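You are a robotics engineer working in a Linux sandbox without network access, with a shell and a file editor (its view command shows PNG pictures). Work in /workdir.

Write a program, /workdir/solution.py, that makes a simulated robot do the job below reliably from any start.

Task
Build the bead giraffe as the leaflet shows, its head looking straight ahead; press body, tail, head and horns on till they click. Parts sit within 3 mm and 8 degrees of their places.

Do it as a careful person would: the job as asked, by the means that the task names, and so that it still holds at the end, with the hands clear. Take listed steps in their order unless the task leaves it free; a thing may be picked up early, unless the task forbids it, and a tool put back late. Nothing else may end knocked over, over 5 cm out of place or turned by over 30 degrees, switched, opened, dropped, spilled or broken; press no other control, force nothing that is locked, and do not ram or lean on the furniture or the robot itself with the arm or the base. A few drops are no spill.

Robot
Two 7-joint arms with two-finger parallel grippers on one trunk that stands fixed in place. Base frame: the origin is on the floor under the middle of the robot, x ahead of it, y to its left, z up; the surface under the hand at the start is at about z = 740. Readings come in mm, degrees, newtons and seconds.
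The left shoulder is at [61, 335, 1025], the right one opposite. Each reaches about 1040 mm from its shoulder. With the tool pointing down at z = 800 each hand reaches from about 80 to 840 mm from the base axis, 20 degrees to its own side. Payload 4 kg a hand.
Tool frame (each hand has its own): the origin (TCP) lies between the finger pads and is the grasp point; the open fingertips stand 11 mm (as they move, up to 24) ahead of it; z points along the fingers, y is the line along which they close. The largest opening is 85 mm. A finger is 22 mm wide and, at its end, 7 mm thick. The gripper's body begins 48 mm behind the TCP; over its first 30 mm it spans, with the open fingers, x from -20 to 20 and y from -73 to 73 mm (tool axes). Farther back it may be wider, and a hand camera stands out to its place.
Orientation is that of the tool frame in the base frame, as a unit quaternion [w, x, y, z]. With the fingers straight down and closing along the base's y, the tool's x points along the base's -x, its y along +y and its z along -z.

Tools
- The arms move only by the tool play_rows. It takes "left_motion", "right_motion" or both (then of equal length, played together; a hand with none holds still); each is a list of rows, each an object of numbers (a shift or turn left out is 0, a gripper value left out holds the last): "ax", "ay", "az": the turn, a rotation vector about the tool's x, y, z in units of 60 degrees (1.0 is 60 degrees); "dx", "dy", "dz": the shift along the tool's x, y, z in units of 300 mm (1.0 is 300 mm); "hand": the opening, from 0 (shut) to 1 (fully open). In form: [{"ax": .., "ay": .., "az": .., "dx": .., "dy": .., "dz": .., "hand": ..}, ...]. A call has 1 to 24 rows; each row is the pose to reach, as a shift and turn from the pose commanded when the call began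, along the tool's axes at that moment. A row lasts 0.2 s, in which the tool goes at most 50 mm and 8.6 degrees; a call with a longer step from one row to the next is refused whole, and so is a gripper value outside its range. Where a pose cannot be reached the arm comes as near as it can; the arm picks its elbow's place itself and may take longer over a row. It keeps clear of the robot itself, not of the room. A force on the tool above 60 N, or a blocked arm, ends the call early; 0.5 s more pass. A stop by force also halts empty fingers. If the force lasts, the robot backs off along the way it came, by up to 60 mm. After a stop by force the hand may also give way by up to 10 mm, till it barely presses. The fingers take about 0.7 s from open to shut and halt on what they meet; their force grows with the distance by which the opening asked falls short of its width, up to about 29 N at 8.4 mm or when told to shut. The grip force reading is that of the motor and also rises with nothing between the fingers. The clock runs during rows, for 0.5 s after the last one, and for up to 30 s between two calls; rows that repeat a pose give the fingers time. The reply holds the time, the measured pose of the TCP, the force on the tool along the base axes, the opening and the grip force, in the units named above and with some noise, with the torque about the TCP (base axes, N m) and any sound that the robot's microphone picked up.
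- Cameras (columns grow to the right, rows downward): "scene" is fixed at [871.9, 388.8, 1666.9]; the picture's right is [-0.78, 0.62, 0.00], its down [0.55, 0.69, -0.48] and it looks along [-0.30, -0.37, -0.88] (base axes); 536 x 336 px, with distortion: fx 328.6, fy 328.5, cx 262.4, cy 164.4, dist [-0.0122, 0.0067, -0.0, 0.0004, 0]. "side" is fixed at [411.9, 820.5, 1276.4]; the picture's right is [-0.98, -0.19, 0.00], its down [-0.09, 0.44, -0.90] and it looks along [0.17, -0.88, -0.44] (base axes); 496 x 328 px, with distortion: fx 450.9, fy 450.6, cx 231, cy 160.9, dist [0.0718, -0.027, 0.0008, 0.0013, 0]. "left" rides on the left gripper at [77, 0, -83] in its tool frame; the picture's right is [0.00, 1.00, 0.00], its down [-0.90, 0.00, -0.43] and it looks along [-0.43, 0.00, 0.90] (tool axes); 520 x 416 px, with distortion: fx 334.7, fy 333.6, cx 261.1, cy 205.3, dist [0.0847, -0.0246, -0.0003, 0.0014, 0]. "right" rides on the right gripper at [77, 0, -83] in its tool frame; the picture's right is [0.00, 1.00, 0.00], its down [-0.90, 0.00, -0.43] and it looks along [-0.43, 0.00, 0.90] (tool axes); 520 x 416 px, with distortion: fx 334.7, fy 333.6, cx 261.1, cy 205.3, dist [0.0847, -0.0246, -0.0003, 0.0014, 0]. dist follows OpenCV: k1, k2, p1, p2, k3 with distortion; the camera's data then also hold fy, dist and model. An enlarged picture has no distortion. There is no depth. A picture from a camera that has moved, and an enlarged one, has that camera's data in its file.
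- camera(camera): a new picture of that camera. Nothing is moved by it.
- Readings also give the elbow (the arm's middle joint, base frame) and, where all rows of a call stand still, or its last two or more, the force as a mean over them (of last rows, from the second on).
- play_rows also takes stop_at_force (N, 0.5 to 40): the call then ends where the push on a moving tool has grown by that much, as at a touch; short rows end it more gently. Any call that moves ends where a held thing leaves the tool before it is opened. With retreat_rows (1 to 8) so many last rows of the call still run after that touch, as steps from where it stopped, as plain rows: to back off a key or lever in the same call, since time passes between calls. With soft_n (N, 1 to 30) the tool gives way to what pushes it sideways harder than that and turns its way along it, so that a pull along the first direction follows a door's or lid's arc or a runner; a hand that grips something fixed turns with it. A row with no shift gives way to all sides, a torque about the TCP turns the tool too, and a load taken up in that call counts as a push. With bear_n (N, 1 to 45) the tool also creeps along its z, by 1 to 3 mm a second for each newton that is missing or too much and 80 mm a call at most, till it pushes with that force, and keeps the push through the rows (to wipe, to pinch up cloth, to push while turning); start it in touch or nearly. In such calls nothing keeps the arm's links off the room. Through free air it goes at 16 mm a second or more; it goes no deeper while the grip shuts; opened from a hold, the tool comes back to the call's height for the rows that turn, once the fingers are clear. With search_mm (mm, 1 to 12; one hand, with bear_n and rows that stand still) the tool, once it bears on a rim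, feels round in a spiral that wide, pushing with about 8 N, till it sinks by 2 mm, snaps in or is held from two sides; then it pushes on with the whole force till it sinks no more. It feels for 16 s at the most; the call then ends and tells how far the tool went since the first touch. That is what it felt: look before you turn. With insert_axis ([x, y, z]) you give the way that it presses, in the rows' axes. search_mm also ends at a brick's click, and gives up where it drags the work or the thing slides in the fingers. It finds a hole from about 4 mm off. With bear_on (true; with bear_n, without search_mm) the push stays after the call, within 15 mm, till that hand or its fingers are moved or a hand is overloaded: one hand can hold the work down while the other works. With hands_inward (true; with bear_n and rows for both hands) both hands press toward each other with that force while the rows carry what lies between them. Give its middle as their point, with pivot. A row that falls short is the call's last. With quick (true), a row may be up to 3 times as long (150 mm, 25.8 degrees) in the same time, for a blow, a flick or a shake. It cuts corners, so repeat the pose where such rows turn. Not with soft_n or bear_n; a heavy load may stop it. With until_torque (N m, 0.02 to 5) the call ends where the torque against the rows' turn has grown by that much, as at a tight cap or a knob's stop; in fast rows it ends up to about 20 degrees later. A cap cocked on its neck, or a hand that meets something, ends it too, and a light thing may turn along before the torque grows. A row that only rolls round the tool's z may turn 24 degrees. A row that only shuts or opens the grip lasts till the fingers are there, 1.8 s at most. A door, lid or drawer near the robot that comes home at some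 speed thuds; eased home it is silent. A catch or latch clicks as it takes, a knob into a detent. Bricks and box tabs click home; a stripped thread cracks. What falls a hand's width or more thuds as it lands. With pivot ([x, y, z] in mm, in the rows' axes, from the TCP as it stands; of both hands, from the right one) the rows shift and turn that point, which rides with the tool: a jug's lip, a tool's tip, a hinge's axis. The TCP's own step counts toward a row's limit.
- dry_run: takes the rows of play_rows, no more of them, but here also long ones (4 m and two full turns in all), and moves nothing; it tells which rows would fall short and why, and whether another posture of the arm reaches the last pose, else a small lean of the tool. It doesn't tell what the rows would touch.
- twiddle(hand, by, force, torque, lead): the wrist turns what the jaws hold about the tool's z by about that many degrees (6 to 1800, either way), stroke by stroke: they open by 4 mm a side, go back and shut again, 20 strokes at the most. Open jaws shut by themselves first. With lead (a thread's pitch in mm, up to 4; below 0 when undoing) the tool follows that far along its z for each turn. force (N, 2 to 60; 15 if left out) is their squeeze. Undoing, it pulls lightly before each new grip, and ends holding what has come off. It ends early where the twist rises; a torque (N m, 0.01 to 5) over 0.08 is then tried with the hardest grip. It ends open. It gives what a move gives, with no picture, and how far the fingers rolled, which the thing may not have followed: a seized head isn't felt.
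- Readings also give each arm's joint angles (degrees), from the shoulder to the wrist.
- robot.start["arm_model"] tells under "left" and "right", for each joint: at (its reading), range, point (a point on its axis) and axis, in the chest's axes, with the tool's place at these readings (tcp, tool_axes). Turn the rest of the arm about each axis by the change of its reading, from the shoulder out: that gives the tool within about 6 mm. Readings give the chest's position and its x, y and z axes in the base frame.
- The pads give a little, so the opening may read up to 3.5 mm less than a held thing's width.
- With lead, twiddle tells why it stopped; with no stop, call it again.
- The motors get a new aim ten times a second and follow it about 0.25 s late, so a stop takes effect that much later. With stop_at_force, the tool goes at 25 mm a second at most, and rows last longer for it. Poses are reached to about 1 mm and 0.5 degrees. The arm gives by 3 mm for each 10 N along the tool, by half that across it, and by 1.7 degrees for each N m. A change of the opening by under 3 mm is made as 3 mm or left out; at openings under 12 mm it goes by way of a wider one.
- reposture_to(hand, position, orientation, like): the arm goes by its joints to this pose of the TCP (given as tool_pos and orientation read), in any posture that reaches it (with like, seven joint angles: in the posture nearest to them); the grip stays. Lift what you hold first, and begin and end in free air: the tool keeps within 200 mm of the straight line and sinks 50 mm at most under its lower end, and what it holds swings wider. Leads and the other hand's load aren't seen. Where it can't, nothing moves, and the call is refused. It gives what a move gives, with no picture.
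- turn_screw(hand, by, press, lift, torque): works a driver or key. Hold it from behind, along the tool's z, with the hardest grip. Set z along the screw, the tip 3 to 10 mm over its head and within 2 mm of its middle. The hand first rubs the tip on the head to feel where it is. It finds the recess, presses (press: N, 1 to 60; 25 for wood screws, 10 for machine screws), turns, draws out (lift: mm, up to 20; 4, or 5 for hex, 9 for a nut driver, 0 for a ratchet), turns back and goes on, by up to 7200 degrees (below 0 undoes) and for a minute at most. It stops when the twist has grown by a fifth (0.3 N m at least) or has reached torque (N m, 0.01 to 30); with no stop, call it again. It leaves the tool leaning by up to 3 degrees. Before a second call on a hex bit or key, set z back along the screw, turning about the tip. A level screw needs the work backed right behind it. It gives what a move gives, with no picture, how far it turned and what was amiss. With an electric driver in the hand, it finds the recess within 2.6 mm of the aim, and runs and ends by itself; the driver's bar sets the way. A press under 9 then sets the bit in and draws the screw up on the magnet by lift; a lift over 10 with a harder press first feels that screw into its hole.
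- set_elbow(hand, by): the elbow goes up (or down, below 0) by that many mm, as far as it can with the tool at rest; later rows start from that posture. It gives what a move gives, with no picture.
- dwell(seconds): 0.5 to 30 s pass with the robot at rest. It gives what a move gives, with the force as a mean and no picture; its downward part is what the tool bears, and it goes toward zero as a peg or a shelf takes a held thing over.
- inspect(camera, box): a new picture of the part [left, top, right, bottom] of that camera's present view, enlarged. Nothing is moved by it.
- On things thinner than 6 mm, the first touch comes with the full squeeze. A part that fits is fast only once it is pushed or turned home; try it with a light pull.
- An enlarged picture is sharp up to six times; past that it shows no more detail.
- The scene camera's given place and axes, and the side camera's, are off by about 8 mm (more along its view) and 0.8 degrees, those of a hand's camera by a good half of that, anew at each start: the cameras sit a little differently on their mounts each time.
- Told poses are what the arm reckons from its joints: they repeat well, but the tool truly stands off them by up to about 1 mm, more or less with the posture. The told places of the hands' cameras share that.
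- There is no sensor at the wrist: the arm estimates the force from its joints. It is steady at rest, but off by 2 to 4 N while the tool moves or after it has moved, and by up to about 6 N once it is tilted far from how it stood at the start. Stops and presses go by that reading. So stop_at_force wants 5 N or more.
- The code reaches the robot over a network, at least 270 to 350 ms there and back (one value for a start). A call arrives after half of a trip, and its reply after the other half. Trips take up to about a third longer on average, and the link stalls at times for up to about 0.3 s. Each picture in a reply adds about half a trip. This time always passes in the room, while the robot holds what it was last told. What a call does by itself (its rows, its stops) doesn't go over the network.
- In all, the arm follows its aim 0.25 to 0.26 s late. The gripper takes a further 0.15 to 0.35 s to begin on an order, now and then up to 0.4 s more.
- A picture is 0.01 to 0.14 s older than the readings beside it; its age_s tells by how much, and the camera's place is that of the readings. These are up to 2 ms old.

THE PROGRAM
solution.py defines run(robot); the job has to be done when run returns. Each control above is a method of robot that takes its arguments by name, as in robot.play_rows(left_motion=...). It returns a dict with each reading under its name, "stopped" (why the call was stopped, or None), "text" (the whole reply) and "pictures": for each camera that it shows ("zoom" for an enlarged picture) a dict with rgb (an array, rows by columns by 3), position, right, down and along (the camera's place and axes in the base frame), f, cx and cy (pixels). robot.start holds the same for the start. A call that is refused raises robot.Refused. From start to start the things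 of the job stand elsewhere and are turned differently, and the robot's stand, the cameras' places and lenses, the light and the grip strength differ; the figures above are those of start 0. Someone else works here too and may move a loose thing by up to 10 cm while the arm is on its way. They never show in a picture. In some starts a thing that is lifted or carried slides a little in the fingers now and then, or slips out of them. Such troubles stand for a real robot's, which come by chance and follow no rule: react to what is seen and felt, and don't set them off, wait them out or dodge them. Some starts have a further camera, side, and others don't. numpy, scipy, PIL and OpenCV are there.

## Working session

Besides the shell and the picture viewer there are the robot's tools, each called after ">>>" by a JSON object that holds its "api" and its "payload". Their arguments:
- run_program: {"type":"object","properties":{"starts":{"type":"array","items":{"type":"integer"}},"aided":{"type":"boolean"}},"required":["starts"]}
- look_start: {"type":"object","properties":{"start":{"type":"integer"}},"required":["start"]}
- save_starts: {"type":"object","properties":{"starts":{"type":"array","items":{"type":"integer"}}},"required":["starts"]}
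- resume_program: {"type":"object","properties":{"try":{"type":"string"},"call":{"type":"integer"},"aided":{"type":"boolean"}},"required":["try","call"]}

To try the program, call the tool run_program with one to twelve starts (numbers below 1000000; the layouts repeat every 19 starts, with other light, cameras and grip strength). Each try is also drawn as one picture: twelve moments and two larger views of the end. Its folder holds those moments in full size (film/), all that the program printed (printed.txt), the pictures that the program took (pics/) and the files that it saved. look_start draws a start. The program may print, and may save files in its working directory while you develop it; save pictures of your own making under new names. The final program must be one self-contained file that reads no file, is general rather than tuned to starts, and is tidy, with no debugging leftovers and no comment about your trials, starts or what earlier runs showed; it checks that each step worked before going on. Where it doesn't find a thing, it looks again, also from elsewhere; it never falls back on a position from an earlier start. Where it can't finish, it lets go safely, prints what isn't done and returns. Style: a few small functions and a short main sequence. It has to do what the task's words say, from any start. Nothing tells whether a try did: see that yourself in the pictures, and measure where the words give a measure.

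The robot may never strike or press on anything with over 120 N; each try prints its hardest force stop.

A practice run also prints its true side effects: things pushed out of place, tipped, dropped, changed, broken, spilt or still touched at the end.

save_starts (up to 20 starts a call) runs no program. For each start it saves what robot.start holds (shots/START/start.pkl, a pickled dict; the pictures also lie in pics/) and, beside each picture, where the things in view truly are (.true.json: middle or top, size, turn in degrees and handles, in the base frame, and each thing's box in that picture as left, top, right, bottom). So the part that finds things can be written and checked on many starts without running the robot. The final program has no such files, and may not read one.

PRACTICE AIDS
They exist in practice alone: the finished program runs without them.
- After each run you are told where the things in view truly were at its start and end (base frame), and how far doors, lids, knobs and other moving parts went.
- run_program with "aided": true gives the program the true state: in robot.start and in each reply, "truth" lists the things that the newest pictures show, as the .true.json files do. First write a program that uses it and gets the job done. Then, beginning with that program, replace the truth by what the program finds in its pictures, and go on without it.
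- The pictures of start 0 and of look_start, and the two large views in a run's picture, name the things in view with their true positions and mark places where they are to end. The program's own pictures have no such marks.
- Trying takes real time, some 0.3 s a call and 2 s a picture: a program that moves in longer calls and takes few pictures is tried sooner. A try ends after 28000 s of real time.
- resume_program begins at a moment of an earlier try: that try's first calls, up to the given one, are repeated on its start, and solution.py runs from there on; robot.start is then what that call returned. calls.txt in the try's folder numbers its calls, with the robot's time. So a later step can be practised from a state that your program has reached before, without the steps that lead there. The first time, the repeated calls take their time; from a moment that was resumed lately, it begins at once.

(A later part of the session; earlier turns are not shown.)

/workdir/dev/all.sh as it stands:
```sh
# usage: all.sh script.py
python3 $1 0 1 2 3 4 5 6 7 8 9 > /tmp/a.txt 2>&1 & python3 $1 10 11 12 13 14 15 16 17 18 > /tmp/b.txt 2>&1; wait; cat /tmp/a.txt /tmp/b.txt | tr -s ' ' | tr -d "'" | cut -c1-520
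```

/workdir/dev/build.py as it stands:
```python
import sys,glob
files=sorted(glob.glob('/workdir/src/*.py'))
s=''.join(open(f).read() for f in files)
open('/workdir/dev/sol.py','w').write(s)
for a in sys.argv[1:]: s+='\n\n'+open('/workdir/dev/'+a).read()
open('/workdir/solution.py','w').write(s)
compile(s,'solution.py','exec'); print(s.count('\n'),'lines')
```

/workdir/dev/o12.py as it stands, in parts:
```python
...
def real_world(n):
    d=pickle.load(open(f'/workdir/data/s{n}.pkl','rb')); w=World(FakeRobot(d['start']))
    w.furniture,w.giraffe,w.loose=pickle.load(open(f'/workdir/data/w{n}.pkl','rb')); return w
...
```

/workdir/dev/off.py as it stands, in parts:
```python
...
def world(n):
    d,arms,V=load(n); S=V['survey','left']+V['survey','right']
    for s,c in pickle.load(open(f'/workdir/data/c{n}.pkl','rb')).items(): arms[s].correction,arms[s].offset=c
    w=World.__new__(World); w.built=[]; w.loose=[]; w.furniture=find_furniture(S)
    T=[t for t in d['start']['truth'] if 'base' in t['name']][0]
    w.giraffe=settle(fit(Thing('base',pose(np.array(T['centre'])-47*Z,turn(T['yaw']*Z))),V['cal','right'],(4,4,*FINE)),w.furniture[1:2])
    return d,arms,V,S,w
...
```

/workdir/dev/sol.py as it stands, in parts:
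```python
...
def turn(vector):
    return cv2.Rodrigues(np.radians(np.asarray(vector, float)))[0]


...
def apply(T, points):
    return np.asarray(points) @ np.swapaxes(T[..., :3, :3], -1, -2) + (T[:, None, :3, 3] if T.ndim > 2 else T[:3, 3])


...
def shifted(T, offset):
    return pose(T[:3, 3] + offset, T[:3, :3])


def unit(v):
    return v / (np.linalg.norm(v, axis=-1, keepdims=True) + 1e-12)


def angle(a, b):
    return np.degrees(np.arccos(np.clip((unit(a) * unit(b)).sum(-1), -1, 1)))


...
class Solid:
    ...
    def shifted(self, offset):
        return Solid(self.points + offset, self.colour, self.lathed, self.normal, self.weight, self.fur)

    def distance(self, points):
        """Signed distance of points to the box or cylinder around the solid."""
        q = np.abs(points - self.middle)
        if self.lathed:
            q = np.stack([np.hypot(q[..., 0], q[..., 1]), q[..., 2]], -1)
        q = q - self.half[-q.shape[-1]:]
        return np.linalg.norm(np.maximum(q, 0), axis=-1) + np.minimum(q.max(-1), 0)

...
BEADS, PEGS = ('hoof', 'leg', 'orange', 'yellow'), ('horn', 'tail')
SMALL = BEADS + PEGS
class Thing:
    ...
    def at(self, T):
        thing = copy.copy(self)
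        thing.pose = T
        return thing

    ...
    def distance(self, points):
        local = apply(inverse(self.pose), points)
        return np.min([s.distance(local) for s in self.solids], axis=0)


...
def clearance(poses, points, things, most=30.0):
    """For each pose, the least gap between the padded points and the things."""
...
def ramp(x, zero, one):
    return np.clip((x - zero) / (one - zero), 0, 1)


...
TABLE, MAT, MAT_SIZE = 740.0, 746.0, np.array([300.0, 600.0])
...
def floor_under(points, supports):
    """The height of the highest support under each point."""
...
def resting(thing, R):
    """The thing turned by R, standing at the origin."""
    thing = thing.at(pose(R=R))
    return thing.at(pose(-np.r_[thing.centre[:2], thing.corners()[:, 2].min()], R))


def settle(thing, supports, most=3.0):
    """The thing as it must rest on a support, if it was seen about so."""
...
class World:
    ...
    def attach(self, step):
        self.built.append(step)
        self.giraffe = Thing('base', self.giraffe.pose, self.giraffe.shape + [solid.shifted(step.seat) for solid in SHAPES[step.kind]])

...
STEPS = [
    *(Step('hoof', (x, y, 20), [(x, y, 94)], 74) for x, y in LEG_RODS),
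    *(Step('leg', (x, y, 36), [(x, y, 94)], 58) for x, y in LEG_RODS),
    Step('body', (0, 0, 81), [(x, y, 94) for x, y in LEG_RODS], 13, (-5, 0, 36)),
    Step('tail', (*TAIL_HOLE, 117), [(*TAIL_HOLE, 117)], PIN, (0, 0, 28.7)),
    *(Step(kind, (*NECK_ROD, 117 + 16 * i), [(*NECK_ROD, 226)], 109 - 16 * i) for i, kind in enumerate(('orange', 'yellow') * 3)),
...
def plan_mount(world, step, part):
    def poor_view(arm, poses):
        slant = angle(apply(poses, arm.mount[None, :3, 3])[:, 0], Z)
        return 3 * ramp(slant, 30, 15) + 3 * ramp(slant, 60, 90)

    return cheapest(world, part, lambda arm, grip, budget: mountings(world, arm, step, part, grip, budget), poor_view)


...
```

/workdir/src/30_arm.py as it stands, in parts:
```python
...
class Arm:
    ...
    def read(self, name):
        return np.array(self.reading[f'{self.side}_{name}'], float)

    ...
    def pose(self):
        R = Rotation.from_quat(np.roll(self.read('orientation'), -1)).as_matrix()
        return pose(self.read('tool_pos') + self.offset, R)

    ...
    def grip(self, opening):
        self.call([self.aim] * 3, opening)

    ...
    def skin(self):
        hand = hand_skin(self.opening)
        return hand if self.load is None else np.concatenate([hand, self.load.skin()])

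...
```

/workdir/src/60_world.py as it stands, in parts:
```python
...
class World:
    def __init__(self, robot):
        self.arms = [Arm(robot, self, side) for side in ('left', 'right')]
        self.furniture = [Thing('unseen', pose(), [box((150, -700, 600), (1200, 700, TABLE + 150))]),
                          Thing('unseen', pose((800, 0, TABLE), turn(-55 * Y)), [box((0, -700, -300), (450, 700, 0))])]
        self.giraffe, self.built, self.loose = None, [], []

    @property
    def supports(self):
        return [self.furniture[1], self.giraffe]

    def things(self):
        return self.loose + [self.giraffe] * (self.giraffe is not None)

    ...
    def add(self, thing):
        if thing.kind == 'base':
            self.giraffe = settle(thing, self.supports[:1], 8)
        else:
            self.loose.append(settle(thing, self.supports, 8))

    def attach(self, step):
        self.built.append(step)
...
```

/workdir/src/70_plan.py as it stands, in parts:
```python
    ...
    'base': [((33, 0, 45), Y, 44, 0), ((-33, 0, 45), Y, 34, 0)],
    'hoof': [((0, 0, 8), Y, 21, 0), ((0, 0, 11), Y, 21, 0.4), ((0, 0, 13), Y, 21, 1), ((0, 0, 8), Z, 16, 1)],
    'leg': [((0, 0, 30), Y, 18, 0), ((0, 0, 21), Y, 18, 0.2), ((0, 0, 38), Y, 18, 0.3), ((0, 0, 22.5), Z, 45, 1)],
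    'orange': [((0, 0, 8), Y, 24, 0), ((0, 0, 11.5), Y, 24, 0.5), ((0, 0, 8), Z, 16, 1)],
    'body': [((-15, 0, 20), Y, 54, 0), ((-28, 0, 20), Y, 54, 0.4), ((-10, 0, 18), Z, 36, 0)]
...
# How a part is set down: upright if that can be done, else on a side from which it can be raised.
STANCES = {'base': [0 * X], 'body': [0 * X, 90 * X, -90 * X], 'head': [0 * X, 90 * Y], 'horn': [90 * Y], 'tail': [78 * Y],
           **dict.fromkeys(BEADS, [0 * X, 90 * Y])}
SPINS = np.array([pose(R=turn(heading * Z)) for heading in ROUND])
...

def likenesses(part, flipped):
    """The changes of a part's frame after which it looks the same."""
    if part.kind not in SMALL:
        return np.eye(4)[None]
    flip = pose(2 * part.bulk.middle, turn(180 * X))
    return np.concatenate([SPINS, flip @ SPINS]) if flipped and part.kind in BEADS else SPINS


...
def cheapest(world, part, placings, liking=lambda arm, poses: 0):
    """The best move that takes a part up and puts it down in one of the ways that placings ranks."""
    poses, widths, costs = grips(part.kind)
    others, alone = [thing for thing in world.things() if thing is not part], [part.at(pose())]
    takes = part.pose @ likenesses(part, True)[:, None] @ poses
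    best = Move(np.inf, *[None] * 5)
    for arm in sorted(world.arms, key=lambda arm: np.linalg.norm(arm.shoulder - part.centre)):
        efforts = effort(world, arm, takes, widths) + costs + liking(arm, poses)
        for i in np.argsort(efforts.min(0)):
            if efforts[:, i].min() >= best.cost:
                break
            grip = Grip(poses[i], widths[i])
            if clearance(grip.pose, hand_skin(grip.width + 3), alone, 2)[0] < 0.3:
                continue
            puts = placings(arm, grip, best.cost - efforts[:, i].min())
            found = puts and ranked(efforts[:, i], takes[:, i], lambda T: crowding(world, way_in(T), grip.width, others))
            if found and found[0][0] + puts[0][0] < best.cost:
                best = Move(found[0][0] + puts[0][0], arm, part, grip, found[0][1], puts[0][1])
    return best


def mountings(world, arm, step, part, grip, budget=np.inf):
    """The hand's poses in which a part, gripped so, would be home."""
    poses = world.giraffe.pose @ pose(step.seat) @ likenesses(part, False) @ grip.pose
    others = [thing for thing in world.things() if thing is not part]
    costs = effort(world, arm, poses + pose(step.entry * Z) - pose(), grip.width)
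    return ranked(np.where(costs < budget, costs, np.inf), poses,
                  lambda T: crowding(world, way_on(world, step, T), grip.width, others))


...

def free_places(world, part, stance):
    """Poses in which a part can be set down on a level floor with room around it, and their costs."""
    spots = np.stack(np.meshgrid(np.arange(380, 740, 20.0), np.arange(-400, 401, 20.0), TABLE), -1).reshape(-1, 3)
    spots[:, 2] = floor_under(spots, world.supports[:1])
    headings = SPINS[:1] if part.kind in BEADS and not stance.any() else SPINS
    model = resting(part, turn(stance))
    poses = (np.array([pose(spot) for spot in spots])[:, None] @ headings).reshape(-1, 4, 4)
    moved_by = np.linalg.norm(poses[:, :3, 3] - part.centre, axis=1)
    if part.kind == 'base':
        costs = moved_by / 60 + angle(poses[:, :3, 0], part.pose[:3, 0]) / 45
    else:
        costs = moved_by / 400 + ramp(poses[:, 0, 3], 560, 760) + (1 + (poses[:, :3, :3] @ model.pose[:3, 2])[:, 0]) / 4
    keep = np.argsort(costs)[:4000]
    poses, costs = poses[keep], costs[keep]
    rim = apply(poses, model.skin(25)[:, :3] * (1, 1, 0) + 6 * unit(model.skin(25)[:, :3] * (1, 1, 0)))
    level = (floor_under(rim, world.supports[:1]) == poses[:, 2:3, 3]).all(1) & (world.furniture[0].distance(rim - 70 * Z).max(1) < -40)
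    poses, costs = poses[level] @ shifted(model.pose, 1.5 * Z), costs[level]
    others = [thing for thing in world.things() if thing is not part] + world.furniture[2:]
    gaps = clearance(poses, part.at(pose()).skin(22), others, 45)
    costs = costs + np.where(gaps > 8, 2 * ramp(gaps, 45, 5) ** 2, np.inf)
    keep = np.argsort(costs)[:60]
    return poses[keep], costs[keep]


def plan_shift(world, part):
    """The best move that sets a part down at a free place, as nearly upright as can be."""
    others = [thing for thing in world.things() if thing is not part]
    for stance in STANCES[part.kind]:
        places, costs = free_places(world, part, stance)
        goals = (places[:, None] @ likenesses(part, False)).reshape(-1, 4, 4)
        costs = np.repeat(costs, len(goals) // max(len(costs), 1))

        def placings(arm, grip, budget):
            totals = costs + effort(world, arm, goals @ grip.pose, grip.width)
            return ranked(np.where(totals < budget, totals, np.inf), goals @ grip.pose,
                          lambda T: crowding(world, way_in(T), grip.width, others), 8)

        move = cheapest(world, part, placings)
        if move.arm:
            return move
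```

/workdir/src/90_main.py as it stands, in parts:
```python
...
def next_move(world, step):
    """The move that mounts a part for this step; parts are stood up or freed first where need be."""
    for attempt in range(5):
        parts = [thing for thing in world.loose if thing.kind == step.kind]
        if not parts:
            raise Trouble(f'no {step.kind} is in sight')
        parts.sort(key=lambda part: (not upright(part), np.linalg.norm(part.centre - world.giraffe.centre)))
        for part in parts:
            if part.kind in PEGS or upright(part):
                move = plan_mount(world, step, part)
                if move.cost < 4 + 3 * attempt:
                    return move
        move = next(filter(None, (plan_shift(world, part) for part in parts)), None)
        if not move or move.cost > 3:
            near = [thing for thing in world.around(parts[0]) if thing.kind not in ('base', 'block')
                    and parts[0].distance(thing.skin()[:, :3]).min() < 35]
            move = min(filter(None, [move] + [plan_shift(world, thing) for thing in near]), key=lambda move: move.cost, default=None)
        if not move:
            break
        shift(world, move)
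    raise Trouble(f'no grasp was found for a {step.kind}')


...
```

```bash
cd /workdir; python3 - <<'EOF'
s=open('src/70_plan.py').read()
s=s.replace('''    flip = pose(2 * part.bulk.middle, turn(180 * X))
    return np.concatenate([SPINS, flip @ SPINS]) if flipped and part.kind in BEADS else SPINS
''','''    spins = pose(R=turn(np.degrees(np.arctan2(part.pose[2, 1], part.pose[2, 0])) * Z)) @ SPINS
    flip = pose(2 * part.bulk.middle, turn(180 * X))
    return np.concatenate([spins, spins @ flip]) if flipped and part.kind in BEADS else spins
''')
s=s.replace('''def likenesses(part, flipped):
    """The changes of a part's frame after which it looks the same."""
    if part.kind not in SMALL:
        return np.eye(4)[None]
''','''def likenesses(part):
    """The poses in which a part looks as it does; those of a round part begin with a level y axis."""
    if part.kind not in SMALL:
        return part.pose[None]
''').replace('''    spins = pose(R=turn(np''','''    spins = part.pose @ pose(R=turn(np''').replace("if flipped and part.kind in BEADS else spins","if part.kind in BEADS else spins")
s=s.replace("takes = part.pose @ likenesses(part, True)[:, None] @ poses","takes = likenesses(part)[:, None] @ poses")
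s=s.replace("pose(step.seat) @ likenesses(part, False) @ grip.pose","pose(step.seat) @ spins_of(part) @ grip.pose")
s=s.replace("places[:, None] @ likenesses(part, False)","places[:, None] @ spins_of(part)")
s=s.replace('''def likenesses(part):''','''def spins_of(part):
    return SPINS if part.kind in SMALL else SPINS[:1]


def likenesses(part):''')
s=s.replace('''    'hoof': [(''','''    'block': [((x, 0, 10), Y, 40, abs(x) / 50) for x in (-44, -22, 0, 22, 44)],
    'hoof': [(''')
s=s.replace("'orange': [((0, 0, 8), Y, 24, 0), ((0, 0, 11.5), Y, 24, 0.5), (","'orange': [((0, 0, 8), Y, 24, 0), ((0, 0, 11), Y, 24, 0.4), ((0, 0, 13), Y, 24, 1), (")
s=s.replace("STANCES = {'base': [0 * X], ","STANCES = {'base': [0 * X], 'block': [0 * X], ")
a=s.index("def free_places("); b=s.index("def plan_shift(")
s=s[:a]+'''def places_for(world, part, model):
    """Spots and headings at which a part might be set down, and how little they are liked."""
    if part.kind == 'block':
        steps = [(x, y, 0) for x in range(-36, 37, 6) for y in range(-36, 37, 6) if np.hypot(x, y) < 37]
        return np.array([shifted(part.pose, step) for step in steps]), np.linalg.norm(steps, axis=1) / 200
    spots = np.stack(np.meshgrid(np.arange(380, 740, 20.0), np.arange(-400, 401, 20.0), TABLE), -1).reshape(-1, 3)
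    spots[:, 2] = floor_under(spots, world.supports[:1])
    headings = SPINS[:1] if part.kind in BEADS and model.pose[2, 2] > 0.9 else SPINS
    poses = (np.array([pose(spot) for spot in spots])[:, None] @ headings).reshape(-1, 4, 4)
    moved_by = np.linalg.norm(poses[:, :3, 3] - part.centre, axis=1)
    if part.kind == 'base':
        return poses, moved_by / 60 + angle(poses[:, :3, 0], part.pose[:3, 0]) / 45
    return poses, moved_by / 400 + ramp(poses[:, 0, 3], 560, 760) + (1 + (poses[:, :3, :3] @ model.pose[:3, 2])[:, 0]) / 4


def free_places(world, part, stance):
    """Poses in which a part can be set down on a level floor with room around it, and their costs."""
    model = resting(part, turn(stance))
    poses, costs = places_for(world, part, model)
    keep = np.argsort(costs)[:4000]
    poses, costs = poses[keep], costs[keep]
    rim = apply(poses, model.skin(25)[:, :3] * (1, 1, 0) + 6 * unit(model.skin(25)[:, :3] * (1, 1, 0)))
    level = (np.abs(floor_under(rim, world.supports[:1]) - poses[:, 2:3, 3]) < 2).all(1)
    level &= world.furniture[0].distance(rim - 70 * Z).max(1) < -40
    poses, costs = poses[level] @ shifted(model.pose, 1.5 * Z), costs[level]
    others = [thing for thing in world.things() if thing is not part] + world.furniture[2:]
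    gaps = clearance(poses, part.at(pose()).skin(12 if part.kind == 'block' else 22), others, 45)
    costs = costs + np.where(gaps > 8, 2 * ramp(gaps, 45, 5) ** 2, np.inf)
    keep = np.argsort(costs)[:60]
    return poses[keep], costs[keep]


'''+s[b:]
open('src/70_plan.py','w').write(s)
s=open('src/90_main.py').read()
s=s.replace("if thing.kind not in ('base', 'block')","if thing.kind not in world.fixed")
open('src/90_main.py','w').write(s)
s=open('src/60_world.py').read()
s=s.replace('''        self.giraffe, self.built, self.loose = None, [], []
''','''        self.giraffe, self.built, self.loose = None, [], []
        self.fixed = {'base'}  # what is not moved out of the way; the block may be, but only once
''').replace('''            self.loose.append(settle(thing, self.supports, 8))
''','''            self.loose.append(settle(thing, self.supports, 8))
            self.fixed |= {thing.kind} & {'block'}
''').replace("return [self.furniture[1], self.giraffe]","return [self.furniture[1]] + [self.giraffe] * (self.giraffe is not None)")
open('src/60_world.py','w').write(s)
EOF
python3 dev/build.py; cd dev; time bash all.sh o12.py
```

```text
1503 lines
0 | t11 | SHIFT body l c1.9 w6 lean40/50 b13 | SHIFT orange l c0.5 w24 lean12/10 b26 | SHIFT block r c0.3 w40 lean0/0 b36
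1 | t11 | base r c0.9 w34 lean4/0 b37 by 37 4 | SHIFT body r c1.6 w6 lean40/50 b66 | SHIFT horn r c0.2 w12 lean0/0 b48 | SHIFT horn r c0.1 w12 lean0/0 b48 | SHIFT horn r c0.1 w12 lean0/0 b48 | SHIFT horn r c0.1 w12 lean0/0 b48 | SHIFT horn r c0.1 w12 lean0/0 b48 | TROUBLE no grasp was found for a horn
2 | t27 | SHIFT leg l c2.2 w18 lean26/70 b29 | SHIFT body l c2.2 w6 lean30/60 b75 | SHIFT yellow r c0.4 w24 lean11/10 b45 | SHIFT orange r c0.5 w24 lean13/10 b26 | SHIFT yellow r c0.9 w24 lean20/20 b145 | SHIFT yellow l c1.8 w24 lean70/20 b55 | SHIFT horn r c1.2 w32 lean0/0 b87
3 | t45 | SHIFT body r c2.1 w6 lean40/50 b66 | SHIFT leg r c2.1 w18 lean40/70 b27 | SHIFT yellow l c0.7 w24 lean17/20 b16
4 | t152 | base l c1.0 w44 lean3/0 b17 by 43 9 | SHIFT body l c2.2 w6 lean50/40 b58 | SHIFT horn r c0.2 w12 lean0/0 b48 | SHIFT block r c1.2 w40 lean2/2 b27 | SHIFT orange r c0.4 w24 lean11/10 b45
5 | t8 | base l c0.5 w34 lean4/0 b37 by 18 0 | SHIFT body r c1.8 w6 lean30/60 b19 | SHIFT head r c0.6 w35 lean5/0 b33 | SHIFT horn r c1.4 w32 lean1/0 b87
6 | t11 | SHIFT hoof l c2.2 w21 lean30/60 b22 | TROUBLE no leg is in sight | SHIFT body l c0.9 w36 lean30/30 b82 | SHIFT body l c1.5 w6 lean50/40 b58 | TROUBLE no head is in sight
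7 | t21 | SHIFT body l c2.4 w6 lean60/30 b51 | SHIFT leg l c2.1 w18 lean40/50 b76 | SHIFT head r c1.8 w35 lean40/40 b70 | SHIFT block r c0.2 w40 lean0/0 b36
8 | t21 | SHIFT hoof r c2.2 w21 lean30/60 b22 | SHIFT leg l c2.9 w18 lean25/70 b29 | SHIFT body l c2.1 w6 lean40/50 b66 | SHIFT yellow r c0.5 w24 lean16/10 b44 | TROUBLE no horn is in sight
9 | t7 | SHIFT body l c2.7 w6 lean0/90 b36
10 | t14 | TROUBLE no leg is in sight | SHIFT body l c1.2 w36 lean10/10 b82 | SHIFT body r c1.4 w6 lean50/40 b11 | SHIFT orange l c2.1 w24 lean29/60 b20 | SHIFT head r c1.3 w35 lean30/30 b9 | SHIFT block r c0.7 w40 lean2/2 b43
11 | t115 | base l c1.4 w44 lean17/20 b2 by 69 4 | SHIFT hoof r c2.2 w21 lean30/60 b22 | SHIFT body r c2.1 w6 lean50/40 b54 | SHIFT orange l c0.5 w24 lean18/10 b25
12 | t12 | base r c1.6 w44 lean3/0 b37 by 67 9 | SHIFT head r c0.9 w35 lean10/10 b26 | SHIFT block r c1.0 w40 lean0/0 b36 | SHIFT body r c3.6 w6 lean10/100 b39
13 | t21 | SHIFT hoof r c2.1 w21 lean30/60 b22 | SHIFT block r c0.6 w40 lean3/3 b43
14 | t7 | SHIFT hoof r c0.5 w21 lean16/10 b45 | SHIFT body l c1.9 w6 lean36/40 b58 | TROUBLE no horn is in sight
15 | t10 | SHIFT body l c0.6 w36 lean0/0 b81 | SHIFT body r c1.5 w6 lean50/40 b58 | SHIFT orange r c0.5 w24 lean13/10 b25
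16 | t22 | SHIFT hoof r c0.5 w21 lean19/10 b27 | SHIFT leg l c2.9 w18 lean22/80 b34 | SHIFT orange l c0.4 w24 lean16/10 b25 | SHIFT horn r c1.5 w12 lean1/0 b48
17 | t13 | SHIFT hoof l c0.5 w21 lean14/10 b45 | TROUBLE no leg is in sight | SHIFT head r c0.7 w35 lean10/10 b42 | SHIFT body r c3.3 w6 lean50/40 b43 | SHIFT orange l c2.0 w24 lean40/50 b12 | horn r c3.1 w12 lean1/90 b46 t0
18 | t7 | SHIFT body r c2.5 w6 lean20/70 b25 | SHIFT orange r c0.5 w24 lean17/10 b25 | TROUBLE no orange is in sight
real	5m15.193s
user	8m33.115s
sys	0m1.909s
```

```bash
cd /workdir/dev; cat > o15.py <<'EOF'
from o12 import *
import sol
w=real_world(1); g0=w.giraffe
for s in STEPS[:17]: w.attach(s)
G17=w.giraffe; w.attach(STEPS[17]); G18a=w.giraffe; w.giraffe=G17; w.attach(STEPS[18]); G18b=w.giraffe
h=[t for t in w.loose if t.kind=='horn'][0]
h=h.at(pose((500,-350,740),turn(180*Z))@resting(h,turn(90*Y)).pose); w.loose=[h]
for yw in (-90,0,90,180):
  print('yaw',yw)
  for x in (380,420,460,500,560,640,700):
    row=[]
    for y in (-200,-120,0,120,200):
        P=pose((x,y,746),turn(yw*Z)); c=[]
        for G,s in ((G18a,STEPS[18]),(G18b,STEPS[17])):
            w.giraffe=G.at(P); c.append(plan_mount(w,s,h).cost)
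        row.append('%4.1f/%4.1f'%tuple(c))
    print(x,*row,sep='   ')
EOF
time python3 o15.py
```

```text
yaw -90
380    inf/ inf    inf/ inf    inf/ inf    inf/ inf    inf/ inf
420    inf/ inf    inf/ inf    inf/ inf    inf/ inf    inf/ inf
460    inf/ inf    inf/ inf    inf/ inf    inf/ inf    inf/ inf
500    inf/ inf    inf/ inf    inf/ inf    inf/ inf    inf/ inf
560    inf/ inf    inf/ inf    inf/ inf    inf/ inf    inf/ inf
640    inf/ inf    inf/ inf    inf/ inf    inf/ inf    inf/ inf
700    inf/ inf    inf/ inf    inf/ inf    inf/ inf    inf/ inf
yaw 0
380    inf/ inf    inf/ inf    inf/ inf    inf/ inf    inf/ inf
420    inf/ inf    inf/ inf    inf/ inf    inf/ inf    inf/ inf
460    inf/ inf    inf/ inf    inf/ inf    inf/ inf    inf/ inf
500    inf/ inf    inf/ inf    inf/ inf    inf/ inf    inf/ inf
560    inf/ inf    inf/ inf    inf/ inf    inf/ inf    inf/ inf
640    inf/ inf    inf/ inf    inf/ inf    inf/ inf    inf/ inf
700    inf/ inf    inf/ inf    inf/ inf    inf/ inf    inf/ inf
yaw 90
380    inf/ inf    inf/ inf    inf/ inf    inf/ inf    inf/ inf
420    inf/ inf    inf/ inf    inf/ inf    inf/ inf    inf/ inf
460    inf/ inf    inf/ inf    inf/ inf    inf/ inf    inf/ inf
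500    inf/ inf    inf/ inf    inf/ inf    inf/ inf    inf/ inf
560    inf/ inf    inf/ inf    inf/ inf    inf/ inf    inf/ inf
640    inf/ inf    inf/ inf    inf/ inf    inf/ inf    inf/ inf
700    inf/ inf    inf/ inf    inf/ inf    inf/ inf    inf/ inf
yaw 180
380    inf/ inf    inf/ inf    inf/ inf    inf/ inf    inf/ inf
420    inf/ inf    inf/ inf    inf/ inf    inf/ inf    inf/ inf
460    inf/ inf    inf/ inf    inf/ inf    inf/ inf    inf/ inf
500    inf/ inf    inf/ inf    inf/ inf    inf/ inf    inf/ inf
560    inf/ inf    inf/ inf    inf/ inf    inf/ inf    inf/ inf
640    inf/ inf    inf/ inf    inf/ inf    inf/ inf    inf/ inf
700    inf/ inf    inf/ inf    inf/ inf    inf/ inf    inf/ inf
real	0m10.508s
user	0m9.277s
sys	0m0.840s
```

```bash
cd /workdir/dev; sed -i 's/(500,-350,740)/(520,-330,746)/' o15.py; time python3 o15.py
```

```text
yaw -90
380    inf/ 3.9    inf/ 2.4    4.1/ 2.3    2.4/ 2.3    1.9/ 2.3
420    inf/ 7.4    4.8/ 3.2    3.4/ 2.3    2.3/ 2.3    1.7/ 2.3
460    inf/ 8.2    3.9/ 3.8    2.8/ 2.6    2.0/ 2.3    1.5/ 2.3
500    inf/ inf    3.1/ 4.3    2.4/ 2.8    1.6/ 2.3    1.5/ 2.1
560    2.5/ inf    2.4/ inf    2.0/ 2.3    1.5/ 2.1    1.5/ 2.1
640    2.1/ inf    1.7/ 2.8    1.5/ 2.1    1.5/ 2.1    1.5/ 2.1
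700    1.5/ 2.2    1.5/ 2.1    1.5/ 2.1    1.5/ 2.1    1.5/ 2.1
yaw 0
380    1.5/ 2.1    1.5/ 2.2    1.5/ 2.7    1.5/ 3.0    1.5/ 3.2
420    1.5/ 2.1    1.5/ 2.1    1.5/ 2.5    1.5/ 2.6    1.5/ 2.6
460    1.5/ 2.1    1.5/ 2.1    1.5/ 2.1    1.5/ 2.3    1.5/ 2.3
500    1.5/ 2.1    1.5/ 2.1    1.5/ 2.1    1.5/ 2.1    1.5/ 2.1
560    1.5/ 2.1    1.5/ 2.1    1.5/ 2.1    1.5/ 2.1    1.5/ 2.1
640    1.5/ 2.1    1.5/ 2.1    1.5/ 2.1    1.5/ 2.1    1.5/ 2.1
700    1.5/ 2.1    1.5/ 2.1    1.5/ 2.1    1.5/ 2.1    1.5/ 2.4
yaw 90
380    2.6/ inf    2.1/ 4.7    2.1/ 2.8    2.1/ 2.1    2.1/ 1.6
420    3.5/ 4.9    2.4/ 3.8    2.1/ 2.4    2.1/ 1.7    2.1/ 1.5
460    3.7/ 3.9    3.2/ 3.0    2.3/ 2.3    2.1/ 1.6    2.1/ 1.5
500    4.2/ 3.1    3.5/ 2.5    2.5/ 2.3    2.1/ 1.5    2.1/ 1.5
560    inf/ 2.4    3.3/ 2.3    2.1/ 1.6    2.1/ 1.5    2.1/ 1.5
640    3.1/ 1.7    2.1/ 1.6    2.1/ 1.5    2.1/ 1.5    2.1/ 1.5
700    2.1/ 1.5    2.1/ 1.5    2.1/ 1.5    2.1/ 1.5    2.1/ 1.5
yaw 180
380    2.3/ 1.5    3.5/ 1.5    inf/ 1.6    5.4/ 1.6    5.1/ 1.6
420    2.1/ 1.5    2.5/ 1.5    3.0/ 1.5    3.5/ 1.6    3.8/ 1.6
460    2.1/ 1.5    2.2/ 1.5    2.6/ 1.5    2.8/ 1.5    2.9/ 1.5
500    2.1/ 1.5    2.1/ 1.5    2.3/ 1.5    2.6/ 1.5    2.6/ 1.5
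560    2.1/ 1.5    2.1/ 1.5    2.1/ 1.5    2.1/ 1.5    2.1/ 1.5
640    2.1/ 1.5    2.1/ 1.5    2.1/ 1.5    2.1/ 1.5    2.1/ 1.5
700    2.1/ 1.5    2.1/ 1.5    2.1/ 1.5    2.1/ 1.5    2.1/ 1.5
real	1m4.527s
user	1m1.624s
sys	0m1.434s
```

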